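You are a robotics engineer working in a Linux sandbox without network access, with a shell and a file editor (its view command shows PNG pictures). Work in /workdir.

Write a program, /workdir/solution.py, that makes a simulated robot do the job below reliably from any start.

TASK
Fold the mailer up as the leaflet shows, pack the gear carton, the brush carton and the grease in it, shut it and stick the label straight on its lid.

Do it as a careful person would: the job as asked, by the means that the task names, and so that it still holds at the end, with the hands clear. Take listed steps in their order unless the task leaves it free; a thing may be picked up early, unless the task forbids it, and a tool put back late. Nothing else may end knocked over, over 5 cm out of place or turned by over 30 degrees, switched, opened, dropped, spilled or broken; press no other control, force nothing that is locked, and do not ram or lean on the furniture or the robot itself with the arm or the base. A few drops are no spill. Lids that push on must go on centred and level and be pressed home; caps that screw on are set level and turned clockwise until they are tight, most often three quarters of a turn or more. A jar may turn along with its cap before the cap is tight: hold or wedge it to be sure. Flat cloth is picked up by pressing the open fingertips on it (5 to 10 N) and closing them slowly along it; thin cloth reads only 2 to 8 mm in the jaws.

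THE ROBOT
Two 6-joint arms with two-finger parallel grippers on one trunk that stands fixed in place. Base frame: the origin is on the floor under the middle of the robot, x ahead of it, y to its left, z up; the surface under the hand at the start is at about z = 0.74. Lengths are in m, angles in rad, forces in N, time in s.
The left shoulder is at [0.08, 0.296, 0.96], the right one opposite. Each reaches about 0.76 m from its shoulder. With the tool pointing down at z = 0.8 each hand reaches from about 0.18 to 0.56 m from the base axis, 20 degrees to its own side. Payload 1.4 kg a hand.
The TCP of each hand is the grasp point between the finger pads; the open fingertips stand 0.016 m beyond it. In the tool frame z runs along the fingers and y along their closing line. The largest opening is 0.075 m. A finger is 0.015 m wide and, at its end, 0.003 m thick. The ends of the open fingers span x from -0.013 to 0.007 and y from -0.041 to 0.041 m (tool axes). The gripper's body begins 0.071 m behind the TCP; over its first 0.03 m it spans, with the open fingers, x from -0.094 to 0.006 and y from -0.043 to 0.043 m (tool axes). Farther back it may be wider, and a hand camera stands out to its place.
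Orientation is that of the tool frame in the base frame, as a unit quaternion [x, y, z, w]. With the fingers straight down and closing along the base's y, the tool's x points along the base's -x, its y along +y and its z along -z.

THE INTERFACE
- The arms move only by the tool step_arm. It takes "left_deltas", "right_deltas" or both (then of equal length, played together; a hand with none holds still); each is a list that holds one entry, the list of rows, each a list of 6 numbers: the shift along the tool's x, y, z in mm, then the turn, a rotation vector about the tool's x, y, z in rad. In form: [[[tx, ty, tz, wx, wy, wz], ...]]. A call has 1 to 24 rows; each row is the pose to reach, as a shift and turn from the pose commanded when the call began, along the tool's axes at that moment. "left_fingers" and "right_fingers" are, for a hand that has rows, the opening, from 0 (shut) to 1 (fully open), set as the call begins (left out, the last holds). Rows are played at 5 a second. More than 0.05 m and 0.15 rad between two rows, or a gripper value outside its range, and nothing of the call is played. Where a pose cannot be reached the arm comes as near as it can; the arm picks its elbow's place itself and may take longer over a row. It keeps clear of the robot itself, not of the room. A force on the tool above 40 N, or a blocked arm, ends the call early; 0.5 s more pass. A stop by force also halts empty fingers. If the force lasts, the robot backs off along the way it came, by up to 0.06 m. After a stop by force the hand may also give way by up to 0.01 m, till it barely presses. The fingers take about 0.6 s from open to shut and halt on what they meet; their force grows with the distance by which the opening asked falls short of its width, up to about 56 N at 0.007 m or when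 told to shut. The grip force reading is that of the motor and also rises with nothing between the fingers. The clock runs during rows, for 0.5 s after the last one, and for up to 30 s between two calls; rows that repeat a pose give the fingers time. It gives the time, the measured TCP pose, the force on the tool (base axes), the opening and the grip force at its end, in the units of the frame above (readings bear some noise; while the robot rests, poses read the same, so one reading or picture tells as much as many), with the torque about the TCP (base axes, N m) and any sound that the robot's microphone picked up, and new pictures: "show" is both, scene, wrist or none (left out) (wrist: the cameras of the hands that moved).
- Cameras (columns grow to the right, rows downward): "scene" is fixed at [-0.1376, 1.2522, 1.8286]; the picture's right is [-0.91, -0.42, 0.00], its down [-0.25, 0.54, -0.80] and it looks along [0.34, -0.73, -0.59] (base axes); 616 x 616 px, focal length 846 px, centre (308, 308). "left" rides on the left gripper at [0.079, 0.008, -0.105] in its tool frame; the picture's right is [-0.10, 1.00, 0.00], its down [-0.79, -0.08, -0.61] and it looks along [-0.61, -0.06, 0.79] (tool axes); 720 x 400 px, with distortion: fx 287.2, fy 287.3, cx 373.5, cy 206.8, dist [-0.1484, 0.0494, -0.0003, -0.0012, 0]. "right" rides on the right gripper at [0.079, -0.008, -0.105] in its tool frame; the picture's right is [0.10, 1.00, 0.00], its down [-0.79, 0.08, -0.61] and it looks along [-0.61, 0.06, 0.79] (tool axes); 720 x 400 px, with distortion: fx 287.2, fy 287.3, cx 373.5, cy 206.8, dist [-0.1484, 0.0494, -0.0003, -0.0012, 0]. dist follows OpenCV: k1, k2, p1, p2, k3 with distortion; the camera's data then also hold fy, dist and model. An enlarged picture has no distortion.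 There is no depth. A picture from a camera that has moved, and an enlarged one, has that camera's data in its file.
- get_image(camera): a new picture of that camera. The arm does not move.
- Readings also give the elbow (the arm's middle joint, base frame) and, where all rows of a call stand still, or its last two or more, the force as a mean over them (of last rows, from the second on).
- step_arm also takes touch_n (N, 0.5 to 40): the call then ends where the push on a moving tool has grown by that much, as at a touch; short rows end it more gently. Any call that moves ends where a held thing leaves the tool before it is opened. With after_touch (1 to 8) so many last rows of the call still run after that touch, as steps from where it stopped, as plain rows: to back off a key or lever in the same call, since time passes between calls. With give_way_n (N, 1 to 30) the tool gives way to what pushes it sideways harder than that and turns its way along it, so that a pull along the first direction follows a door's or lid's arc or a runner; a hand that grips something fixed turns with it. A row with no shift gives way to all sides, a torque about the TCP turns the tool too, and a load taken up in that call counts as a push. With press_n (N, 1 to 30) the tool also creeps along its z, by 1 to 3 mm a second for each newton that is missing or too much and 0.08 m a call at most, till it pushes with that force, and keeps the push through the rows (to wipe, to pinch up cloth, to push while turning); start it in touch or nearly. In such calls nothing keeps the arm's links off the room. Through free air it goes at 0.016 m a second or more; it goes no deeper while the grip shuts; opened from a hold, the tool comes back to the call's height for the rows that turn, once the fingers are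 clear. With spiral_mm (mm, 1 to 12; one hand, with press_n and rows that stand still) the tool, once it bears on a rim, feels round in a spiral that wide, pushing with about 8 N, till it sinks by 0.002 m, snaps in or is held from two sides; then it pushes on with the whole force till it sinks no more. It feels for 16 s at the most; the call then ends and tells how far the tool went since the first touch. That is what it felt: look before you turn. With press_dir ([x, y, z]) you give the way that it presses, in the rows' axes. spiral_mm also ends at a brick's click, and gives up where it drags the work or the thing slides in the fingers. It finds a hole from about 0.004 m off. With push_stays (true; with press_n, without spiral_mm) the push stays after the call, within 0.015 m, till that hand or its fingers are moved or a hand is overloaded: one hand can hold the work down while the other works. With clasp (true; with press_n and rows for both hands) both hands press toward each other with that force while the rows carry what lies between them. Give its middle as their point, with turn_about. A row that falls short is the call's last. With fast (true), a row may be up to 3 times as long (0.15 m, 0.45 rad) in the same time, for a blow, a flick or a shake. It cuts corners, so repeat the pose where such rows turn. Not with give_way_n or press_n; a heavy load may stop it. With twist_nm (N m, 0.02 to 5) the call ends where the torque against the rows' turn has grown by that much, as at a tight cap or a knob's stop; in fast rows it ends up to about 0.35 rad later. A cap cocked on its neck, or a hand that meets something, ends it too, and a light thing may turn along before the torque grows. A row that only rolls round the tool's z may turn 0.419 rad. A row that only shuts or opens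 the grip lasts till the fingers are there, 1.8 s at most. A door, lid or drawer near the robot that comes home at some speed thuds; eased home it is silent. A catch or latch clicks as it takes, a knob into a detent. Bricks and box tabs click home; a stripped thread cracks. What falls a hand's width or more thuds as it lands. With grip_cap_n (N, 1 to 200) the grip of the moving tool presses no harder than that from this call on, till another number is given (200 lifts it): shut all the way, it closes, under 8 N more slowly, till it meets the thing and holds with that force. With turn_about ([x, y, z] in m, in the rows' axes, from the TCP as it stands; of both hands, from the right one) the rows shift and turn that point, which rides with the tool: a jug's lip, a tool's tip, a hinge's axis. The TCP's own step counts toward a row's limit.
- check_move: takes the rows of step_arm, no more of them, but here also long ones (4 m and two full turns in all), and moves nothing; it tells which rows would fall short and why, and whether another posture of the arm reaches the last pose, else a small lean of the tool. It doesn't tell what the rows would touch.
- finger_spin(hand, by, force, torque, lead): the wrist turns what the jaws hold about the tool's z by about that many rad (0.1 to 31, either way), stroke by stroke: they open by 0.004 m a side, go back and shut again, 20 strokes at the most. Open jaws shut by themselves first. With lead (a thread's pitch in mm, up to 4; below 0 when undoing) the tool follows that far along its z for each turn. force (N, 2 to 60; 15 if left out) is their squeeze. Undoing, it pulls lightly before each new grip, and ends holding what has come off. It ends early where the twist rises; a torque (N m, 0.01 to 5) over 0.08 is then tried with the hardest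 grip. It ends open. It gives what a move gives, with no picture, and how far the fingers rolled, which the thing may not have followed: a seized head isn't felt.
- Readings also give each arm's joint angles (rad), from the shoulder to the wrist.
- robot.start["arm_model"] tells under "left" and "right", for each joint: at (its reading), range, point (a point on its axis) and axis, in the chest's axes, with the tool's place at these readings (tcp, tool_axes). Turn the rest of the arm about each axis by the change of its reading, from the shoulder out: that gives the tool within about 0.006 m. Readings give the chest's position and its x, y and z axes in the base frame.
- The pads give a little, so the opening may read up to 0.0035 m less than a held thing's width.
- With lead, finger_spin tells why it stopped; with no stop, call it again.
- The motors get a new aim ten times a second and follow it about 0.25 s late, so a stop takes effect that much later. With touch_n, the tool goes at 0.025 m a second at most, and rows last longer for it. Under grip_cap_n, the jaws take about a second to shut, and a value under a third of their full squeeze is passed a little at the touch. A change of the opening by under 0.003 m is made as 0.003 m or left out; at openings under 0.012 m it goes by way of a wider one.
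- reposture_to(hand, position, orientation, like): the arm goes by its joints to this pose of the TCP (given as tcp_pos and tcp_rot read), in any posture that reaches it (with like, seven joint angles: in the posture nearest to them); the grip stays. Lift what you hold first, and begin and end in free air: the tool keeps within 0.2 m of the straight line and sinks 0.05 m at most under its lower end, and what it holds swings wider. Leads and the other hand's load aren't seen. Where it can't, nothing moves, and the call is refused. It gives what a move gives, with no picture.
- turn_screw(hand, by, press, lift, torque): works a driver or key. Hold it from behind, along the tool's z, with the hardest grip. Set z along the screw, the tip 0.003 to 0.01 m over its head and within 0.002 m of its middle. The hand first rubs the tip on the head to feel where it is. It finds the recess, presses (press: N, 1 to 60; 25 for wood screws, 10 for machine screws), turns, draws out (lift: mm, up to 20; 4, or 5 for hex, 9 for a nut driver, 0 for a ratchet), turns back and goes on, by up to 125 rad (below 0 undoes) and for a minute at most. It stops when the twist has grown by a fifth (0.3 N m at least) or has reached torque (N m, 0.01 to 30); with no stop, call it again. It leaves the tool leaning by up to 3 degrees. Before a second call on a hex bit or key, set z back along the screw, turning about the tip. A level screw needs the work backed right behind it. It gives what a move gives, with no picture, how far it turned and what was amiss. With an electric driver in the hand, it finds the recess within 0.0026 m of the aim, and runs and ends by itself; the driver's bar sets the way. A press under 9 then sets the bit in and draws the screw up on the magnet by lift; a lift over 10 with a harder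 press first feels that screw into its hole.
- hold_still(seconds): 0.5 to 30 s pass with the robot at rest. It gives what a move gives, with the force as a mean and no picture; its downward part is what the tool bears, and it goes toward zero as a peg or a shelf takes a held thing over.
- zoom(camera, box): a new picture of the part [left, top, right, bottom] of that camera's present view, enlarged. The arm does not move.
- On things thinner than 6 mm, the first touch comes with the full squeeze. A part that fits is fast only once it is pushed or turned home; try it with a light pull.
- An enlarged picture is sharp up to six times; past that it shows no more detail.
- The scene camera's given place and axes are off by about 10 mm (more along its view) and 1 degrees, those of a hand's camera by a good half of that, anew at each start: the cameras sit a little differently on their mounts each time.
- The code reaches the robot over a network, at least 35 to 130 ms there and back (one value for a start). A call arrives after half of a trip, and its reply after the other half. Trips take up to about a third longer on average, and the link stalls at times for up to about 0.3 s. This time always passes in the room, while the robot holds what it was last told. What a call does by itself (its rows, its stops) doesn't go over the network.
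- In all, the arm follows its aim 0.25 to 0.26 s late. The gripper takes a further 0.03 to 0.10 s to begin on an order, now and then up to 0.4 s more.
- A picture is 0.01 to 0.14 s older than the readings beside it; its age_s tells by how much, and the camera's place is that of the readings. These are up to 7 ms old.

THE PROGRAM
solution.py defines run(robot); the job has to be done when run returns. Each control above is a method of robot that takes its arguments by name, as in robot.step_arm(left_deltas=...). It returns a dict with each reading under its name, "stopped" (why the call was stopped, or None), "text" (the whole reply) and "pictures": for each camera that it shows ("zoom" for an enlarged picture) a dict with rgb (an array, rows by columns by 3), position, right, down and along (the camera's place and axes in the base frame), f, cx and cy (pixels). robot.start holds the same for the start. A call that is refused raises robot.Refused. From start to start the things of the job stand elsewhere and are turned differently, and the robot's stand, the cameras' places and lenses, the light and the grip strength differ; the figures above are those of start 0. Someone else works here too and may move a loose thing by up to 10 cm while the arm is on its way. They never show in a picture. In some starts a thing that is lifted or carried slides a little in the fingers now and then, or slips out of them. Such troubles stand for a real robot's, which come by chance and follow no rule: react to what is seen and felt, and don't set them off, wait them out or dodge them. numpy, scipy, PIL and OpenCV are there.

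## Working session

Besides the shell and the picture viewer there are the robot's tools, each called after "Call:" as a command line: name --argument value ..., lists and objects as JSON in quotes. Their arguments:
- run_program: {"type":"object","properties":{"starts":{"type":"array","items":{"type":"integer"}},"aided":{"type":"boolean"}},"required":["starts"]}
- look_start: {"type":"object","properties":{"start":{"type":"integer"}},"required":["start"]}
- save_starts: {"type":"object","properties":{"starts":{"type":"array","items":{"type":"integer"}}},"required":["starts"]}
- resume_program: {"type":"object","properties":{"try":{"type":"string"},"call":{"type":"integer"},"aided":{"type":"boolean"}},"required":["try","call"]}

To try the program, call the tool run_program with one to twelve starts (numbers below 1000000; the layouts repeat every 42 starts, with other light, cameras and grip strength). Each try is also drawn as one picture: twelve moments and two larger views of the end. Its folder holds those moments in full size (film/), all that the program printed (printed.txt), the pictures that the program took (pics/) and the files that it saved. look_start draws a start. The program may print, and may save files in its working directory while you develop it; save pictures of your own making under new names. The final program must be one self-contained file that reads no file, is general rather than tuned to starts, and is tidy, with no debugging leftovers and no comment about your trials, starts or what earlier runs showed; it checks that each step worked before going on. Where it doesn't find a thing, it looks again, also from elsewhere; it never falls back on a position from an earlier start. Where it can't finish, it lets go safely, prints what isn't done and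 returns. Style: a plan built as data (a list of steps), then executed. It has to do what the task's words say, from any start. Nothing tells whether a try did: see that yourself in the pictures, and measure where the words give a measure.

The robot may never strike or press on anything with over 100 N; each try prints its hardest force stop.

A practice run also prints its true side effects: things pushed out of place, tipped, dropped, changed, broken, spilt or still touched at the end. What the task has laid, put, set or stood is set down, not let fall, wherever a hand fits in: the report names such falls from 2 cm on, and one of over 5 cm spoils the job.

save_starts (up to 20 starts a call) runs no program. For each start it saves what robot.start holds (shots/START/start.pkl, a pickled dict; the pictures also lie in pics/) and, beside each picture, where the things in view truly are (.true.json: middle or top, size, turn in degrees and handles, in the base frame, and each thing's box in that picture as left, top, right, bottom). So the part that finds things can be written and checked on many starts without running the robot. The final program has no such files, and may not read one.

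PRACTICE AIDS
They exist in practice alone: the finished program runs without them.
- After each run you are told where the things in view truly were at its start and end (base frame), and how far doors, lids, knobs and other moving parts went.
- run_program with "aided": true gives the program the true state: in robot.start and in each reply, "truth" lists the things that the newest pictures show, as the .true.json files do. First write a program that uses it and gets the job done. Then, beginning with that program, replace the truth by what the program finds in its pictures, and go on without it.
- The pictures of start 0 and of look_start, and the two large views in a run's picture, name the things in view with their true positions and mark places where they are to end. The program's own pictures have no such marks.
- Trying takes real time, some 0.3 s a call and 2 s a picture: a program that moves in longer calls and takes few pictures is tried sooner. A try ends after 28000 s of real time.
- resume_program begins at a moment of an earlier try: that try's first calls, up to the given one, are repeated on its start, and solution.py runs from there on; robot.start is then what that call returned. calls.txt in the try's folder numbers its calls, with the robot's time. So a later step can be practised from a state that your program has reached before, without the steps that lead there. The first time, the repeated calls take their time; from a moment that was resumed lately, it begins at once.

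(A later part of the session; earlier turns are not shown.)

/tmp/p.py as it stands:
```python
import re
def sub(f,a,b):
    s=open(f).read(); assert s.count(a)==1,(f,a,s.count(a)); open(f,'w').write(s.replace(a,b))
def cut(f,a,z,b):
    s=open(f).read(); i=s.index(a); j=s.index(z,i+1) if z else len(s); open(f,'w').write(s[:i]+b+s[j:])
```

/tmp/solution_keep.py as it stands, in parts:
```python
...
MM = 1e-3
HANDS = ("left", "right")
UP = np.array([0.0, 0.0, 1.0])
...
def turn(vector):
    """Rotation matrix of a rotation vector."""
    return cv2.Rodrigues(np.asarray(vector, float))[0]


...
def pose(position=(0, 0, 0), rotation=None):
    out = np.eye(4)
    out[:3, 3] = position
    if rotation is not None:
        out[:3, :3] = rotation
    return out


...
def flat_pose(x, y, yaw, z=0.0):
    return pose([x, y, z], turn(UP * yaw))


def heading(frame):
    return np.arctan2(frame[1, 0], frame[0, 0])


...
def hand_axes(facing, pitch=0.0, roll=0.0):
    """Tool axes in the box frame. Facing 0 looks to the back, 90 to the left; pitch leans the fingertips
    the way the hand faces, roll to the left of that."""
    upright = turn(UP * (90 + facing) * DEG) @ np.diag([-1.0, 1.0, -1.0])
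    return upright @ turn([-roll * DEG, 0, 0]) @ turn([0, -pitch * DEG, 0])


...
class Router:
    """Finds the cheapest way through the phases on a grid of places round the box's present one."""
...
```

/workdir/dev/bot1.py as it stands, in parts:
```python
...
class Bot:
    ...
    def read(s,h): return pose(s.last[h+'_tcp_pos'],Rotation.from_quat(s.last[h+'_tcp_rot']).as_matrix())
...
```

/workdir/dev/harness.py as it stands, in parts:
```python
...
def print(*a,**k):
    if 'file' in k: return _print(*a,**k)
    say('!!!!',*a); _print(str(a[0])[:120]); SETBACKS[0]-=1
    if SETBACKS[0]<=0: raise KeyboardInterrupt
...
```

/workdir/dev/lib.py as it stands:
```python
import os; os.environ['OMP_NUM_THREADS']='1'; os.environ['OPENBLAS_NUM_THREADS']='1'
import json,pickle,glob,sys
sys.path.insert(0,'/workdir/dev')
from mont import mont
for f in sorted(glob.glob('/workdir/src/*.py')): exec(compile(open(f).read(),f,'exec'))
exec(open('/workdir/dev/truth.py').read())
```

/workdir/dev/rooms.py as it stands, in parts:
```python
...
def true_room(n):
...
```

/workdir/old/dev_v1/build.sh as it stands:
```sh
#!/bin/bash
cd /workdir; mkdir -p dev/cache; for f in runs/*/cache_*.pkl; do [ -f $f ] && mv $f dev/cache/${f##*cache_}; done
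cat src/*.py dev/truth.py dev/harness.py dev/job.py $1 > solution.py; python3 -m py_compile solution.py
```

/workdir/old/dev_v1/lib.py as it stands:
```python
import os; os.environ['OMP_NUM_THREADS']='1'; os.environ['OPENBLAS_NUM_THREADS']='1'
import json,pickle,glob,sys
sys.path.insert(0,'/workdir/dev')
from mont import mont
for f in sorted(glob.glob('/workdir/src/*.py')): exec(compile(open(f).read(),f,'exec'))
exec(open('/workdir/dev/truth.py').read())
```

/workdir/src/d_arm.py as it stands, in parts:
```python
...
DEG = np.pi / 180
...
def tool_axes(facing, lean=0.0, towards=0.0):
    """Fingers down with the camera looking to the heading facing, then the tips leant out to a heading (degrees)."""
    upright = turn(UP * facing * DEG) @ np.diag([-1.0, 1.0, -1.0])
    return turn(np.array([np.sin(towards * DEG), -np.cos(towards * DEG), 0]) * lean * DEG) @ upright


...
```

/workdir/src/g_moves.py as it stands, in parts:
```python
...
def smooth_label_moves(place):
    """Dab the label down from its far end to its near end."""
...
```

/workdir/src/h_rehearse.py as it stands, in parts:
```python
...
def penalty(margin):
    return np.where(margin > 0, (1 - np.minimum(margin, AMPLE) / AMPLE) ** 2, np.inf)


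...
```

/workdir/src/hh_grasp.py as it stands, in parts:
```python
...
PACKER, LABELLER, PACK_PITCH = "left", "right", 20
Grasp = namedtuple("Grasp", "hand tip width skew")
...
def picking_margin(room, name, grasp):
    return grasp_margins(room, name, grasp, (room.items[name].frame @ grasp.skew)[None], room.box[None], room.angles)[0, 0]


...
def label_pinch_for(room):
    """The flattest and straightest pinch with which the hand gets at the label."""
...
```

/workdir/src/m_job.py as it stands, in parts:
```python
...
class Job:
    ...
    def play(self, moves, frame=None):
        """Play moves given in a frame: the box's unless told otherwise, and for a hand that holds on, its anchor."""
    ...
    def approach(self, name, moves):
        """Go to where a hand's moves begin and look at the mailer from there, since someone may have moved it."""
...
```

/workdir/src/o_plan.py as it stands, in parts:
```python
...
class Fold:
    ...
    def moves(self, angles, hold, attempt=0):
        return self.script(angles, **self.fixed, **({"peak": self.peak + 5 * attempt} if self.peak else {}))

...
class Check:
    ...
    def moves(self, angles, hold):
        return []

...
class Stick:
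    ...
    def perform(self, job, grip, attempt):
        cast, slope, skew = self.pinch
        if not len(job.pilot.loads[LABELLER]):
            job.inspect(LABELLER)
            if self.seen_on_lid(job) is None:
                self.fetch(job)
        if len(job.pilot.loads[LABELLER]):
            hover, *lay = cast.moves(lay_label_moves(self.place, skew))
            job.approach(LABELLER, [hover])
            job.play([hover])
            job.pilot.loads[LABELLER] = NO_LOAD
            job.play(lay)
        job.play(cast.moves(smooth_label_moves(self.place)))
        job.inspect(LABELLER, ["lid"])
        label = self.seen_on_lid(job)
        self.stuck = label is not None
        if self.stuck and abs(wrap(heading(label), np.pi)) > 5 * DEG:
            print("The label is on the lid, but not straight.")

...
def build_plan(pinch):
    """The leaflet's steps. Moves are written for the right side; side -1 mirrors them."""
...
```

```bash
cd /workdir; ls runs/076_start0/film; cp runs/076_start0/film.png /tmp/a.png; python3 -c "
from PIL import Image; i=Image.open('/tmp/a.png'); print(i.size)"
```

```text
00_1419s.png
01_1419s.png
02_1497s.png
03_1497s.png
04_1497s.png
05_1497s.png
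06_1576s.png
07_1576s.png
08_1576s.png
09_1576s.png
10_1602s.png
11_1602s.png
(1280, 1000)
```

View /workdir/runs/076_start0/film.png

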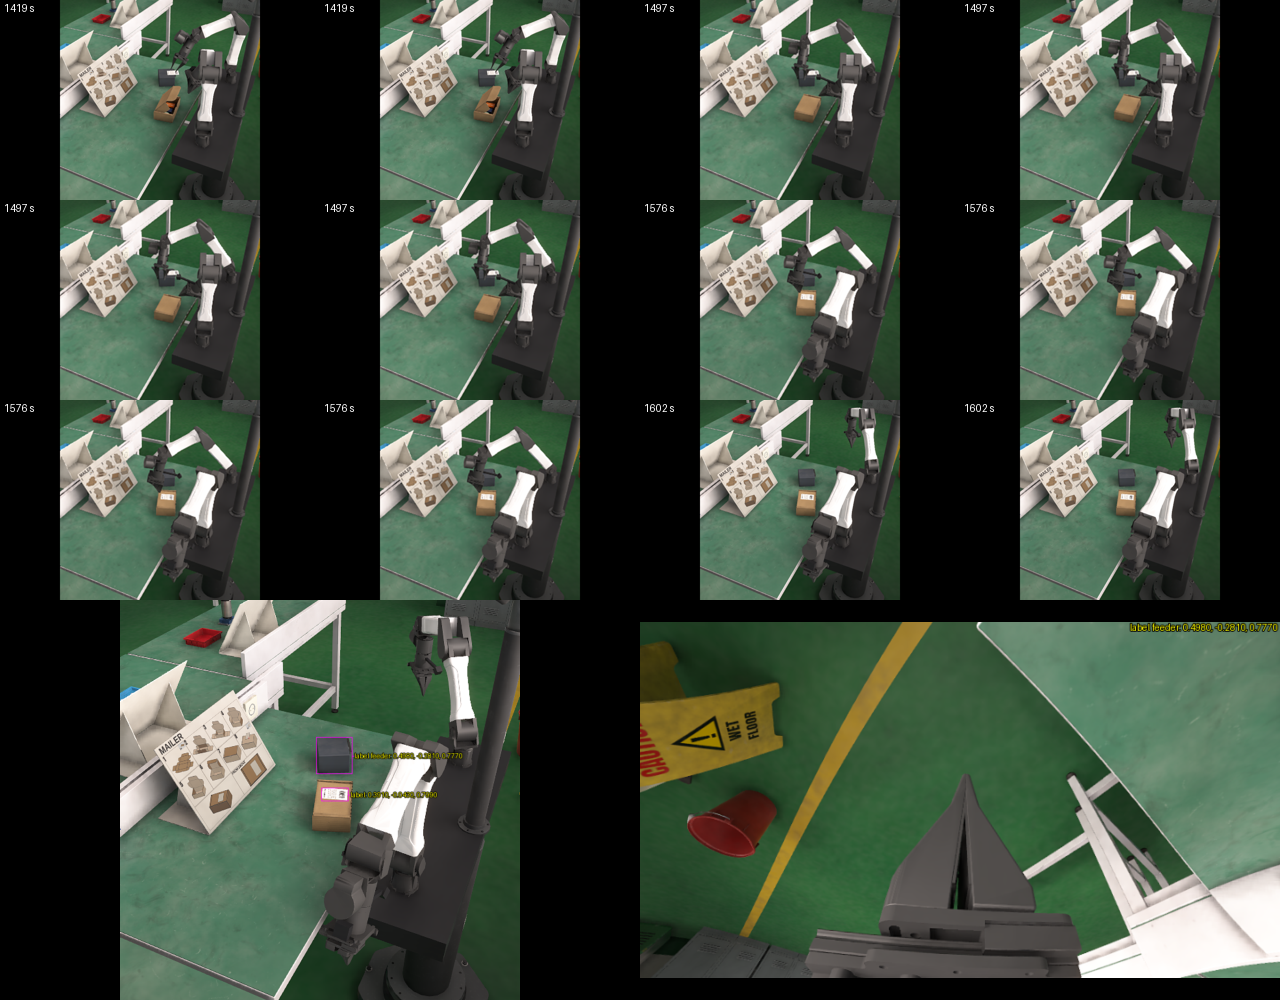

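```bash
cd /workdir; cat src/h_rehearse.py src/hh_grasp.py src/i_route.py; cat dev/rooms.py
```

```text
# ---------------------------------------------------------------- rehearsing moves
# A margin is the least clearance (m) that moves keep from everything, joints' ends included; below 0 they can't be made.

AMPLE = 0.022
FLOOR_CORNERS = np.array([(x, y, 0) for x in (-80, 80) for y in (-52, 52)]) * MM


def _card_points(spacing=6.0):
    points = {}
    for name, (*_, outline) in PANELS.items():
        low, high = np.min(outline, 0), np.max(outline, 0)
        grid = np.mgrid[low[0] + 3:high[0]:spacing, low[1] + 3:high[1]:spacing].reshape(2, -1).T
        flat = np.vstack([grid[_inside(outline, grid)], outline, _edge_samples(outline, 4.0)[0]])
        points[name] = np.c_[flat, np.zeros(len(flat))] * MM
    return points


CARD_POINTS = _card_points()


def card_blocks(angles, box=np.eye(4)):
    return [Block(box @ frame, CARD_POINTS[name].min(0) - UP * CARD / 2, CARD_POINTS[name].max(0) + UP * CARD / 2)
            for name, frame in panel_frames(angles).items()]


def penalty(margin):
    return np.where(margin > 0, (1 - np.minimum(margin, AMPLE) / AMPLE) ** 2, np.inf)


class Thing:
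    """Something on the bench, with its frame in the middle of its underside."""

    def __init__(self, frame, size):
        self.frame, self.size = frame, np.array(size)

    @property
    def block(self):
        return Block(self.frame, self.size * [-0.5, -0.5, 0], self.size * [0.5, 0.5, 1])

    @property
    def outline(self):
        corners = np.array([(-1, -1), (1, -1), (1, 1), (-1, 1)]) * self.size[:2] / 2
        points = np.vstack([corners, _edge_samples(corners, 0.015)[0]])
        return apply(self.frame, np.c_[points, np.zeros(len(points))])


class Stand:
    """The robot's column, which card that juts out over the bench's edge can meet."""
    size = np.array([0.17, 0.17, 0.05])
    outline = np.array([(0.088 * np.cos(angle), 0.088 * np.sin(angle), BENCH) for angle in np.linspace(-1.6, 1.6, 17)])


class Room:
    """The arms and what stands round them."""

    def __init__(self, arms):
        self.arms = arms
        self.edge, self.leaflet, self.feeder, self.label, self.items = 0.0, None, None, None, {}
        self.box, self.angles = None, {name: 0.0 for name in CREASES}

    @property
    def blocks(self):
        blocks = TRUNK + ([self.feeder.block] if self.feeder else [])
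        if self.leaflet:
            depth, length, height = self.leaflet.size
            foot = self.leaflet.frame @ pose([-depth / 2, 0, 0], turn([0, 20 * DEG, 0]))
            blocks = blocks + [Block(foot, (0, -length / 2, 0), (depth, length / 2, height))]
        return blocks

    @property
    def loose_blocks(self):
        card = card_blocks(self.angles, self.box) if self.box is not None else []
        return [block for block in card if block.top > BENCH + 0.008] + [item.block for item in self.items.values()]

    def gaps(self, balls):
        """How clear of the room an arm stands; the fingers may come down to the bench."""
        above = (balls[:, :ARM_BALLS + len(PALM), 2] - balls[:, :ARM_BALLS + len(PALM), 3]).min(1) - BENCH + 0.008
        return np.minimum(least_gaps(self.blocks, balls[:, 2:]), above)

    def postures(self, name, tips):
        """Joints for fingertip poses, with their margin to the joints' ends."""
        arm = self.arms[name]
        q = arm.linkage.joints(tips)
        return q, 0.15 * (arm.linkage.leeway(q - arm.errors[:6]) - 0.07)


class Rehearsal:
    """Moves laid out as snapshots, to be tried with the box at many places at once."""
    CELL, HALF = 0.003, 130

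    def __init__(self, moves, angles=None, support=FLOOR_CORNERS):
        self.shots, self.support, self.fields, self.start = [], [support], {}, angles
        tips, widths, lean = {}, {}, np.eye(4)
        for move in moves:
            count = max(len(path) for path in move.paths.values())
            widths, before, leant = {**widths, **move.fingers}, angles, lean
            angles, lean = angles and {**angles, **move.card}, lean if move.lean is None else move.lean
            for k in range(count):
                share = (k + 1) / count
                tips = {**tips, **{name: path[min(k, len(path) - 1)][0] for name, path in move.paths.items()}}
                if self.differs(tips, 0.008 if k == count - 1 else 0.025):
                    shape = angles and {name: before[name] + share * (angles[name] - before[name]) for name in angles}
                    self.shots.append((tips, widths, shape, blend(leant, lean, share)))
            self.support += [tip[:3, 3] for path in move.paths.values() for tip, push in path if tip[2, 3] < 0.01 and push[2] < -4]
        self.support, self.end = np.vstack(self.support), angles

    def differs(self, tips, least):
        last = self.shots[-1][0] if self.shots else {}
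        return any(name not in last or np.abs(tip - last[name]).max(0) @ [0.04, 0.04, 0.04, 1] > least for name, tip in tips.items())

    def margins(self, room, boxes):
        """The margins with the box frame at each of these poses, loose things aside."""
        margin = ((boxes[:, 0, :3] @ self.support.T).min(1) + boxes[:, 0, 3] - room.edge + 0.012) if self.end else np.ones(len(boxes))
        shots = [self.shots[k] for k in sorted(range(len(self.shots)), key=lambda k: k % 4)]
        tests = [partial(self.reach_margins, room, shot[0]) for shot in shots]
        tests += [partial(self.footprint_margins, thing) for thing in (room.feeder, room.leaflet, Stand) if thing and self.end]
        for test in tests + [partial(self.bulk_margins, room, *shot) for shot in shots]:
            alive = np.flatnonzero(margin > 0)
            if len(alive):
                margin[alive] = np.minimum(margin[alive], test(boxes[alive]))
        return margin

    @staticmethod
    def reach_margins(room, tips, boxes):
        return np.min([room.postures(name, boxes @ tip)[1] for name, tip in tips.items()], 0)

    @staticmethod
    def bulk_margins(room, tips, widths, shape, lean, boxes):
        blocks = [block for block in card_blocks(shape, lean) if block.top > 0.03] if shape else []
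        gaps, arms = [], []
        for name, tip in tips.items():
            linkage = room.arms[name].linkage
            balls = linkage.balls(linkage.joints(boxes @ tip), hand_balls(widths.get(name, 0.0)))
            wrist = balls[:, 4:ARM_BALLS].copy()
            wrist[..., :3] = (wrist[..., :3] - boxes[:, None, :3, 3]) @ boxes[:, :3, :3]
            gaps += [room.gaps(balls), least_gaps(blocks, wrist)]
            arms.append(balls[:, 3:])
        if len(arms) == 2:
            gaps += [ball_gaps(a[:, :ARM_BALLS - 3], b) for a, b in (arms, arms[::-1])]
        return np.min(gaps, 0)

    def footprint_margins(self, thing, boxes):
        """Margins between a thing on the bench and all that the card and the hands sweep at its height."""
        height = min(thing.size[2], 0.08) + 0.008
        key = round(height, 2)
        if key not in self.fields:
            free = np.ones((2 * self.HALF,) * 2, np.uint8)
            for tips, widths, shape, lean in self.shots:
                for name, frame in (panel_frames(shape) if shape else {}).items():
                    points = apply(lean @ frame, CARD_POINTS[name])
                    free[self.cells(*points[points[:, 2] < height, :2].T)] = 0
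                for name, tip in tips.items():
                    balls = placed(hand_balls(widths.get(name, 0.0)), tip[None, :3, 3], tip[None, :3, :3])[0]
                    balls = balls[balls[:, 2] - balls[:, 3] < height]
                    for row, column, radius in zip(*self.cells(*balls[:, :2].T), balls[:, 3] / self.CELL + 1.5):
                        cv2.circle(free, (int(column), int(row)), int(radius), 0, -1)
            free = cv2.morphologyEx(free, cv2.MORPH_OPEN, np.ones((3, 3), np.uint8))
            self.fields[key] = (cv2.distanceTransform(free, cv2.DIST_L2, 5) - 1.5) * self.CELL
        places = (thing.outline @ [1, 1j, 0] - (boxes[:, :2, 3] @ [1, 1j])[:, None]) * (boxes[:, 0, :2] @ [1, 1j])[:, None]
        return self.fields[key][self.cells(places.real, places.imag)].min(1)

    def cells(self, x, y):
        return tuple(np.clip(v / self.CELL + self.HALF + 0.5, 0, 2 * self.HALF - 1).astype(int) for v in (y, x))


# ---------------------------------------------------------------- gripping the items and the label

PACKER, LABELLER, PACK_PITCH = "left", "right", 20
Grasp = namedtuple("Grasp", "hand tip width skew")
Pinch = namedtuple("Pinch", "cast slope skew")


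def item_grasps(hand, size, packing):
    """Grasps in an item's frame. To go into the box, a carton is gripped by its ends.
    The jaws may come at its sides askew: it turns square to them as they shut."""
    facings = range(0, 360, 30) if size[0] == size[1] else (90, 270) if packing else (0, 90, 180, 270)
    return [Grasp(hand, pose(UP * (5 + pitch / 15) * MM, tool_axes(facing, pitch, facing)), size[int(facing % 180 != 90)],
                  flat_pose(0, 0, skew * DEG))
            for facing in facings for pitch in ((PACK_PITCH,) if packing else (5, 20, 35, 45))
            for skew in ((0,) if size[0] == size[1] or facing % 180 else (0, -25, 25))]


def grasp_margins(room, name, grasp, places, boxes, angles):
    """The margins of a grasp for each of these places of the item and each of these poses of the mailer."""
    margins = np.ones((len(places), len(boxes)))
    others = [item.block for other, item in room.items.items() if other != name]
    card = [block for block in card_blocks(angles) if block.top > 0.008]
    for rise in (0, 70):
        q, leeway = room.postures(grasp.hand, raised(places @ grasp.tip, rise))
        margins = np.minimum(margins, leeway[:, None])
        alive = margins.max(1) > 0
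        if alive.any():
            balls = room.arms[grasp.hand].linkage.balls(q[alive], hand_balls(opening_for(grasp.width)))
            local = np.repeat(balls[:, None, 4:], len(boxes), 1)
            local[..., :3] = (local[..., :3] - boxes[:, None, :3, 3]) @ boxes[:, :3, :3]
            to_card = least_gaps(card, local.reshape(-1, *local.shape[2:])).reshape(-1, len(boxes))
            to_room = np.minimum(room.gaps(balls), 2 * least_gaps(others, balls))
            margins[alive] = np.minimum(np.minimum(margins[alive], to_card), to_room[:, None])
    return margins


def packing_margins(room, name, places, boxes, angles):
    return np.max([grasp_margins(room, name, grasp, places, boxes, angles)
                   for grasp in item_grasps(PACKER, room.items[name].size, True)], 0)


def picking_margin(room, name, grasp):
    return grasp_margins(room, name, grasp, (room.items[name].frame @ grasp.skew)[None], room.box[None], room.angles)[0, 0]


def side_place(room, name, box, angles, sweeps):
    """A grasp, and a place to take an item to that is clear of the sweeps (rehearsals with poses of the mailer)
    and from which it can be packed with the mailer at this pose and these angles."""
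    item = room.items[name]
    grid = np.mgrid[room.edge + 0.06:0.66:0.025, -0.05:0.6:0.025, 0:np.pi:np.pi / 8].reshape(3, -1).T
    places = pose(-UP * CARD / 2) @ flat_poses(grid[grid[:, 0] > 0.23])
    margins = packing_margins(room, name, places, box[None], angles)[:, 0]
    for other, thing in room.items.items():
        if other != name:
            margins = np.minimum(margins, np.linalg.norm(places[:, :2, 3] - thing.frame[:2, 3], axis=1) - 0.085)
    places, margins = places[margins > 0], margins[margins > 0]
    for rehearsal, boxes in sweeps:
        for local in np.linalg.inv(places) @ boxes[:, None]:
            margins = np.minimum(margins, rehearsal.footprint_margins(Thing(np.eye(4), item.size), local))
    places, margins, best = places[margins > 0], margins[margins > 0], (np.inf, None, None)
    distances = np.linalg.norm(places[:, :2, 3] - item.frame[:2, 3], axis=1)
    for grasp in [grasp for hand in HANDS for grasp in item_grasps(hand, item.size, False)]:
        picking = picking_margin(room, name, grasp)
        if picking > 0 and len(places):
            putting = grasp_margins(room, name, grasp, places, room.box[None], room.angles)[:, 0]
            costs = penalty(picking) + penalty(np.minimum(margins, putting)) + 0.3 * distances + abs(heading(grasp.skew))
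            best = min(best, (costs.min(), grasp, places[costs.argmin()]), key=lambda way: way[0])
    if best[1] is None:
        raise Failed(f"the {name} can't be gripped where it lies")
    return best[1:]


def label_pinch_for(room):
    """The flattest and straightest pinch with which the hand gets at the label."""
    bare = copy(room)
    bare.feeder = None

    def cost(pinch):
        margin = Rehearsal(pinch.cast.moves(take_label_moves(pinch.slope, pinch.skew))).margins(bare, room.label[None])[0]
        return 2 * penalty(margin) + ((pinch.slope - 40) / 20) ** 2 + (pinch.skew / 40) ** 2 + 0.05 * (pinch.cast.side < 0)

    return min((Pinch(Cast(LABELLER, side), slope, skew) for side in (1, -1) for slope in (40, 50, 60, 70)
                for skew in (0, -15, -30, -45, 15)), key=cost)


# ---------------------------------------------------------------- where on the bench each phase is done
# The hands reach each fold only with the mailer at certain places, so it is carried about between the phases.

Grip = namedtuple("Grip", "cast hold")
Leg = namedtuple("Leg", "grip boxes rehearsal")
Stop = namedtuple("Stop", "legs grip box rehearsal")
SET_ASIDE_COST = 3.0


def after(angles, moves):
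    """The crease angles that these moves leave."""
    for move in moves:
        angles = {**angles, **move.card}
    return angles


def rehearse(grip, steps, angles, support=FLOOR_CORNERS):
    """A rehearsal of taking a hold, doing these steps and letting go."""
    seen = grip.cast.angles(angles)
    moves = grip.hold.take(seen) if grip.hold else []
    for step in steps:
        moves += step.moves(after(seen, moves), grip.hold)
    moves += grip.hold.leave(after(seen, moves)) if grip.hold else []
    return Rehearsal(grip.cast.moves(moves), angles, support)


class Router:
    """Finds the cheapest way through the phases on a grid of places round the box's present one."""
    STRIDE = np.array([0.02, 0.02, 7.5 * DEG])

    def __init__(self, room, phases):
        self.room, self.phases, angles = room, phases, room.angles
        here = np.r_[room.box[:2, 3], heading(room.box)]
        low = np.minimum(np.ceil(([0.24, -0.2] - here[:2]) / 0.02), 0).astype(int)
        high = np.maximum(np.floor(([0.58, 0.26] - here[:2]) / 0.02), 0).astype(int)
        cells = np.moveaxis(np.mgrid[low[0]:high[0] + 1, low[1]:high[1] + 1, :48], 0, -1)
        self.boxes, self.start = flat_poses(here + cells * self.STRIDE), (-low[0], -low[1], 0)
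        self.layers, self.rehearsals, packed = [], [], set()
        for phase in phases:
            items = {name: item for name, item in room.items.items() if name not in packed}
            ways = {grip: rehearse(grip, phase.steps_left(grip, angles), angles) for grip in phase.grips}
            carries = {grip: rehearse(grip, [], angles, FLOOR_CORNERS / 2) for grip in phase.carriers}
            self.rehearsals.append((ways, carries))
            self.layers.append([{grip: self.margins(rehearsal, items, phase.packs, angles) for grip, rehearsal in ways.items()},
                                {grip: self.margins(rehearsal, items, (), angles) for grip, rehearsal in carries.items()}])
            angles, packed = next(iter(ways.values())).end, packed | set(phase.packs)

    def margins(self, rehearsal, items, packs, angles):
        """Maps of the margin to the room, and to each loose item."""
        boxes = self.boxes.reshape(-1, 4, 4)
        maps = {None: rehearsal.margins(self.room, boxes)}
        alive = maps[None] > 0
        for name, item in items.items():
            maps[name] = np.ones(len(boxes))
            if alive.any():
                maps[name][alive] = rehearsal.footprint_margins(item, boxes[alive])
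                if name in packs:
                    picking = packing_margins(self.room, name, item.frame[None], boxes[alive], angles)[0]
                    maps[name][alive] = np.minimum(maps[name][alive], picking)
        return {name: values.reshape(self.boxes.shape[:3]) for name, values in maps.items()}

    @staticmethod
    def spread(value, toll):
        """From each cell, the least cost of carrying the box on to any cell and paying the value there."""
        cost = np.where(np.isfinite(toll), value + toll, np.inf)
        while True:
            less = np.minimum(cost, minimum_filter(cost, 3, mode=("nearest", "nearest", "wrap")) + toll)
            if (less == cost).all():
                return cost
            cost = less

    def descend(self, cost, final, cell):
        cells = [cell]
        while cost[cells[-1]] < final[cells[-1]]:
            near = cells[-1] + np.mgrid[-1:2, -1:2, -1:2].reshape(3, -1).T
            near[:, 2] %= cost.shape[2]
            near = near[((near >= 0) & (near < cost.shape)).all(1)]
            cells.append(tuple(near[cost[tuple(near.T)].argmin()]))
        return cells

    def solve(self, aside):
        """Cost and stops of the best way, with these items out of it."""
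        def cost_of(maps):
            return penalty(np.min([values for name, values in maps.items() if name not in aside], 0))

        value, trail = np.zeros(self.boxes.shape[:3]), []
        for phase, (ways, carries) in reversed(list(zip(self.phases, self.layers))):
            doing = {grip: 4 * cost_of(maps) for grip, maps in ways.items()}
            values, rounds = [value + np.min(list(doing.values()), 0)], []
            tolls = {grip: 0.02 + 0.3 * cost_of(maps) for grip, maps in carries.items()}
            for _ in range(phase.regrips if tolls else 0):
                costs = {grip: self.spread(values[-1], toll) for grip, toll in tolls.items()}
                totals = {grip: cost + 3 * tolls[grip] + (0.2 if grip in ways else grip.hold.effort) for grip, cost in costs.items()}
                rounds.append((costs, totals))
                values.append(np.min([values[-1], *totals.values()], 0))
            trail.append((doing, values, rounds, tolls))
            value = values[-1]
        cell, stops = self.start, []
        if not np.isfinite(value[cell]):
            return np.inf, None
        for (doing, values, rounds, tolls), (ways, carries) in zip(reversed(trail), self.rehearsals):
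            legs = []
            for before, (costs, totals) in reversed(list(zip(values, rounds))):
                grip = min(totals, key=lambda grip: totals[grip][cell])
                if totals[grip][cell] < before[cell]:
                    cells = self.descend(costs[grip], before + tolls[grip], cell)
                    legs.append(Leg(grip, np.array([self.boxes[cell] for cell in cells]), carries[grip]))
                    cell = cells[-1]
            grip = min(doing, key=lambda grip: doing[grip][cell])
            stops.append(Stop(legs, grip, self.boxes[cell], ways[grip]))
        return value[self.start], stops

    def best(self):
        """The stops, None if there is no way, and the items that have to be set aside for them."""
        names = tuple(self.room.items)
        least, stops = self.solve(names)
        best = (least + SET_ASIDE_COST * len(names), stops, names)
        for count in range(len(names)):
            for aside in combinations(names, count):
                if least + SET_ASIDE_COST * count < best[0] - 0.5:
                    cost, stops = self.solve(aside)
                    best = min(best, (cost + SET_ASIDE_COST * count, stops, aside), key=lambda way: way[0])
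        return best[1:]
exec(open('/workdir/dev/lib.py').read()); import time
LEAF=pickle.load(open('/workdir/dev/leaf.pkl','rb'))
SIZES={'gear carton':(0.056,0.04,0.02),'brush carton':(0.05,0.034,0.018),'grease':(0.042,0.042,0.02)}
def true_room(n):
    st=pickle.load(open(f'/workdir/shots/{n}/start.pkl','rb')); th=true_things(n); room=Room({h:Arm(h,st) for h in HANDS}); a,d,lo,hi,cnt,ea,ex=LEAF[n%42]
    if n%42==13: a,d=-2*DEG,0.655
    room.edge=ex if cnt>100 else 0.19 if d>0.63 else 0.14
    room.leaflet=Thing(flat_pose(0,0,a,BENCH)@pose([d+0.075,0.03,0]),(0.15,0.56,0.3))
    T=lambda t:flat_pose(*t['centre'][:2],t['yaw']*DEG,BENCH)
    room.items={k:Thing(T(th[k]),s) for k,s in SIZES.items()}
    l=th['label']; label=T(l)@pose([0,-0.04,0.0752]); room.feeder=Thing(T(l)@pose([0,0.0425,0]),(0.12,0.118,0.075))
    if 'label feeder' in th: assert np.abs(room.feeder.frame[:2,3]-th['label feeder']['centre'][:2]).max()<0.003,n
    return room,true_box(th),label
```

```bash
cd /workdir; cat > dev/t50.py <<'EOF'
exec(open('/workdir/dev/rooms.py').read())
for n in (26,32):
    room,blank,label=true_room(n); room.box=blank; name='brush carton'; it=room.items[name]
    print(n,{k:(v.frame[:2,3]*1e3).round().tolist()+[round(heading(v.frame)/DEG)] for k,v in room.items.items()},'blank',(blank[:2,3]*1e3).round(),round(heading(blank)/DEG),'leaf',(room.leaflet.frame[:2,3]*1e3).round())
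    res=[]
    for hand in HANDS:
      for facing in (0,90,180,270):
        for pitch in (-30,-20,-10,5,20,35,45,52):
          for roll in (0,-10,10):
            for skew in (0,-25,25,-35,35):
                tip=pose(UP*(5+abs(pitch)/15+abs(roll)/5)*MM,tool_axes(facing)@turn([roll*DEG,0,0])@turn([0,-pitch*DEG,0]))
                g=Grasp(hand,tip,it.size[int(facing%180!=90)],flat_pose(0,0,skew*DEG))
                m=picking_margin(room,name,g)
                if m>-0.004: res.append((round(m*1e3,1),hand,facing,pitch,roll,skew))
    for r in sorted(res,reverse=True)[:25]: print('  ',r)
EOF
python3 dev/t50.py; nproc
```

```text
26 {'gear carton': [624.0, 252.0, 67], 'brush carton': [715.0, 164.0, 35], 'grease': [480.0, 373.0, -124]} blank [418.  45.] -93 leaf [871. 122.]
   (np.float64(21.8), 'left', 0, 45, 10, -35)
   (np.float64(20.1), 'left', 270, 45, -10, 35)
   (np.float64(19.2), 'left', 0, 45, 10, -25)
   (np.float64(6.9), 'left', 270, 45, 0, 35)
   (np.float64(6.8), 'left', 270, 52, -10, 35)
   (np.float64(6.8), 'left', 0, 52, 10, -25)
   (np.float64(6.8), 'left', 0, 52, 10, -35)
   (np.float64(6.8), 'left', 0, 52, -10, -25)
   (np.float64(6.8), 'left', 0, 52, -10, -35)
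   (np.float64(5.5), 'left', 270, 52, 10, 35)
   (np.float64(5.0), 'left', 270, 52, 0, 35)
   (np.float64(5.0), 'left', 0, 52, 0, -25)
   (np.float64(5.0), 'left', 0, 52, 0, -35)
   (np.float64(2.2), 'left', 0, 45, 0, -35)
   (np.float64(-2.5), 'left', 0, 52, 10, 0)
32 {'gear carton': [521.0, 202.0, -24], 'brush carton': [219.0, 205.0, -11], 'grease': [485.0, 126.0, -119]} blank [297. -17.] -108 leaf [690.  36.]
   (np.float64(38.8), 'left', 0, -30, -10, 25)
   (np.float64(37.8), 'left', 0, -30, 10, 0)
   (np.float64(34.5), 'left', 0, -30, 0, 25)
   (np.float64(34.5), 'left', 0, -30, 0, 0)
   (np.float64(33.9), 'left', 0, -30, -10, 35)
   (np.float64(33.4), 'left', 0, -30, 0, 35)
   (np.float64(31.0), 'left', 0, -30, -10, 0)
   (np.float64(30.3), 'left', 0, -30, 10, 25)
   (np.float64(28.0), 'left', 0, -30, 10, 35)
   (np.float64(27.9), 'left', 0, -30, 10, -25)
   (np.float64(27.4), 'left', 0, -20, 10, -25)
   (np.float64(27.2), 'right', 0, -30, 0, -25)
   (np.float64(27.2), 'left', 0, -30, 0, -25)
   (np.float64(26.0), 'right', 0, -30, -10, -25)
   (np.float64(26.0), 'left', 0, -30, -10, -25)
   (np.float64(23.4), 'left', 0, -30, 10, -35)
   (np.float64(23.0), 'left', 0, -20, 10, -35)
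   (np.float64(22.8), 'left', 0, -20, -10, 35)
   (np.float64(22.7), 'left', 0, -30, 0, -35)
   (np.float64(22.0), 'left', 0, -30, -10, -35)
   (np.float64(21.5), 'left', 0, -20, 0, -35)
   (np.float64(21.2), 'left', 90, -30, -10, -35)
   (np.float64(20.8), 'left', 90, -20, -10, -35)
   (np.float64(20.4), 'left', 90, -30, 0, -35)
   (np.float64(19.9), 'left', 90, -30, 10, -35)
2
```

```bash
cd /workdir; python3 - <<'EOF'
exec(open('/tmp/p.py').read())
sub('src/hh_grasp.py','''    return [Grasp(hand, pose(UP * (5 + pitch / 15) * MM, tool_axes(facing, pitch, facing)), size[int(facing % 180 != 90)],
                  flat_pose(0, 0, skew * DEG))
            for facing in facings for pitch in ((PACK_PITCH,) if packing else (5, 20, 35, 45))
''','''    leans = [(PACK_PITCH, 0)] if packing else [(-20, 0), (5, 0), (20, 0), (35, 0), (45, 0), (45, 10), (45, -10)]
    return [Grasp(hand, pose(UP * (5 + pitch / 15 + abs(roll) / 5) * MM, hand_axes(facing - 90, pitch, -roll)),
                  size[int(facing % 180 != 90)], flat_pose(0, 0, skew * DEG))
            for facing in facings for pitch, roll in leans
''')
sub('src/hh_grasp.py','''            costs = penalty(picking) + penalty(np.minimum(margins, putting)) + 0.3 * distances + abs(heading(grasp.skew))
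''','''            oddness = abs(heading(grasp.skew)) + 3 * abs(grasp.tip[2, 1]) + max(0.0, grasp.tip[2, 0])
            costs = penalty(picking) + penalty(np.minimum(margins, putting)) + 0.3 * distances + oddness
''')
sub('src/o_plan.py','''            job.play(lay)
        job.play(cast.moves(smooth_label_moves(self.place)))
''','''            job.play(lay)
        smooth = cast.moves(smooth_label_moves(self.place))
        job.approach(LABELLER, smooth)
        job.play(smooth)
''')
EOF
cat > dev/t50.py <<'EOF'
exec(open('/workdir/dev/rooms.py').read())
print(np.allclose(hand_axes(30-90,20,-10),tool_axes(30)@turn([10*DEG,0,0])@turn([0,-20*DEG,0])),np.allclose(hand_axes(30-90,20),tool_axes(30,20,30)),hand_axes(0,20)[2,0],hand_axes(0,-20)[2,0])
for n in (15,):
    room,blank,label=true_room(n); room.box=blank; room.label=label
    print(n,{k:(v.frame[:2,3]*1e3).round().tolist()+[round(heading(v.frame)/DEG)] for k,v in room.items.items()},'blank',(blank[:2,3]*1e3).round(),round(heading(blank)/DEG),'leaf',(room.leaflet.frame[:2,3]*1e3).round(),room.edge,'feeder',(room.feeder.frame[:2,3]*1e3).round(),heading(room.feeder.frame)/DEG)
    plan=build_plan(label_pinch_for(room)); r=Router(room,plan)
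    for ph,(ways,carries) in zip(plan,r.layers):
        print(ph.title,[int((m[None]>0).sum()) for m in ways.values()],[int((m[None]>0).sum()) for m in carries.values()],[round(m[None][r.start]*1e3) for m in carries.values()])
EOF
python3 dev/t50.py
```

```text
True True -0.3420201433256687 0.3420201433256687
15 {'gear carton': [336.0, 324.0, -180], 'brush carton': [474.0, 325.0, 172], 'grease': [427.0, 422.0, 9]} blank [431.  70.] 68 leaf [715. -26.] 0.1914910941475827 feeder [ 326. -208.] -90.0
lift the front wall [22, 0, 155, 70] [892, 1150, 555, 797, 2938, 1174, 2368, 1161] [-2, -4, -160, -160, -2, -18, -2, -2]
lift the back wall [0, 285, 192, 9] [955, 1207, 571, 803, 3051, 1213, 2436, 1204] [-2, -4, -160, -160, -2, -18, -2, -2]
raise the front wall [485, 169, 448, 148] [1226, 1525, 951, 1183, 3493, 1518, 3337, 1590] [-2, -4, -160, -160, -2, -18, -2, -2]
raise the back wall [0, 322, 355, 0] [1360, 1105, 1754, 1868] [-2, -160, -160, -2]
turn in the right ears [0, 284] [1561, 1842, 2552, 2556] [-2, -160, -160, -2]
turn in the left ears [324, 0] [1632, 1919, 2641, 2603] [-2, -160, -160, -2]
roll and lock the left wall [394, 0] [1634, 1919, 2641, 2606] [-2, -160, -160, -2]
roll and lock the right wall [0, 102] [1988, 2329, 2649, 4260] [13, -160, -160, 15]
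pack the three items [3138, 2668] [2798, 2725, 4152, 4383] [13, -160, -160, 15]
turn in the lid's right wing [184, 486] [2798, 2725, 4152, 4383] [13, -160, -160, 15]
turn in the lid's left wing [320, 14] [] []
lower the lid [2915, 2713, 1868, 1990] [] []
tuck the flap in [140, 625, 1287, 39] [] []
press the lid home [4461, 4413, 3377, 3284] [] []
stick the label on [767] [0, 1280, 1280, 0] [-116, -160, -160, -116]
```

View /workdir/shots/15/pics/000_scene.png

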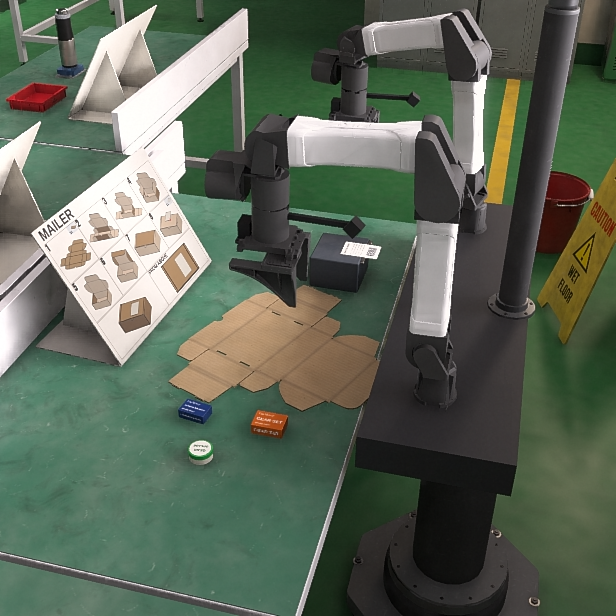

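```bash
cd /workdir; ls; wc -l src/*.py; cat dev/build.sh; cat /tmp/p.py
```

```text
__pycache__
dev
old
pics
runs
shots
solution.py
src
start0
v
   119 src/a_math.py
   129 src/b_card.py
   153 src/c_view.py
   303 src/d_arm.py
   154 src/e_body.py
   259 src/f_hand.py
   361 src/g_moves.py
   165 src/h_rehearse.py
    87 src/hh_grasp.py
   125 src/i_route.py
   161 src/j_pilot.py
   116 src/k_things.py
   211 src/l_fit.py
   330 src/m_job.py
    87 src/n_survey.py
   304 src/o_plan.py
  3064 total
#!/bin/bash
# usage: dev/build.sh ['python settings'] [file]
cd /workdir; for f in runs/*/cache_*.pkl; do [ -f $f ] && mv $f dev/cache/${f##*cache_}; done
cat src/*.py dev/truth.py dev/harness.py $2 > solution.py; echo "$1" >> solution.py; python3 -m py_compile solution.py
import re
def sub(f,a,b):
    s=open(f).read(); assert s.count(a)==1,(f,a,s.count(a)); open(f,'w').write(s.replace(a,b))
def cut(f,a,z,b):
    s=open(f).read(); i=s.index(a); j=s.index(z,i+1) if z else len(s); open(f,'w').write(s[:i]+b+s[j:])
```

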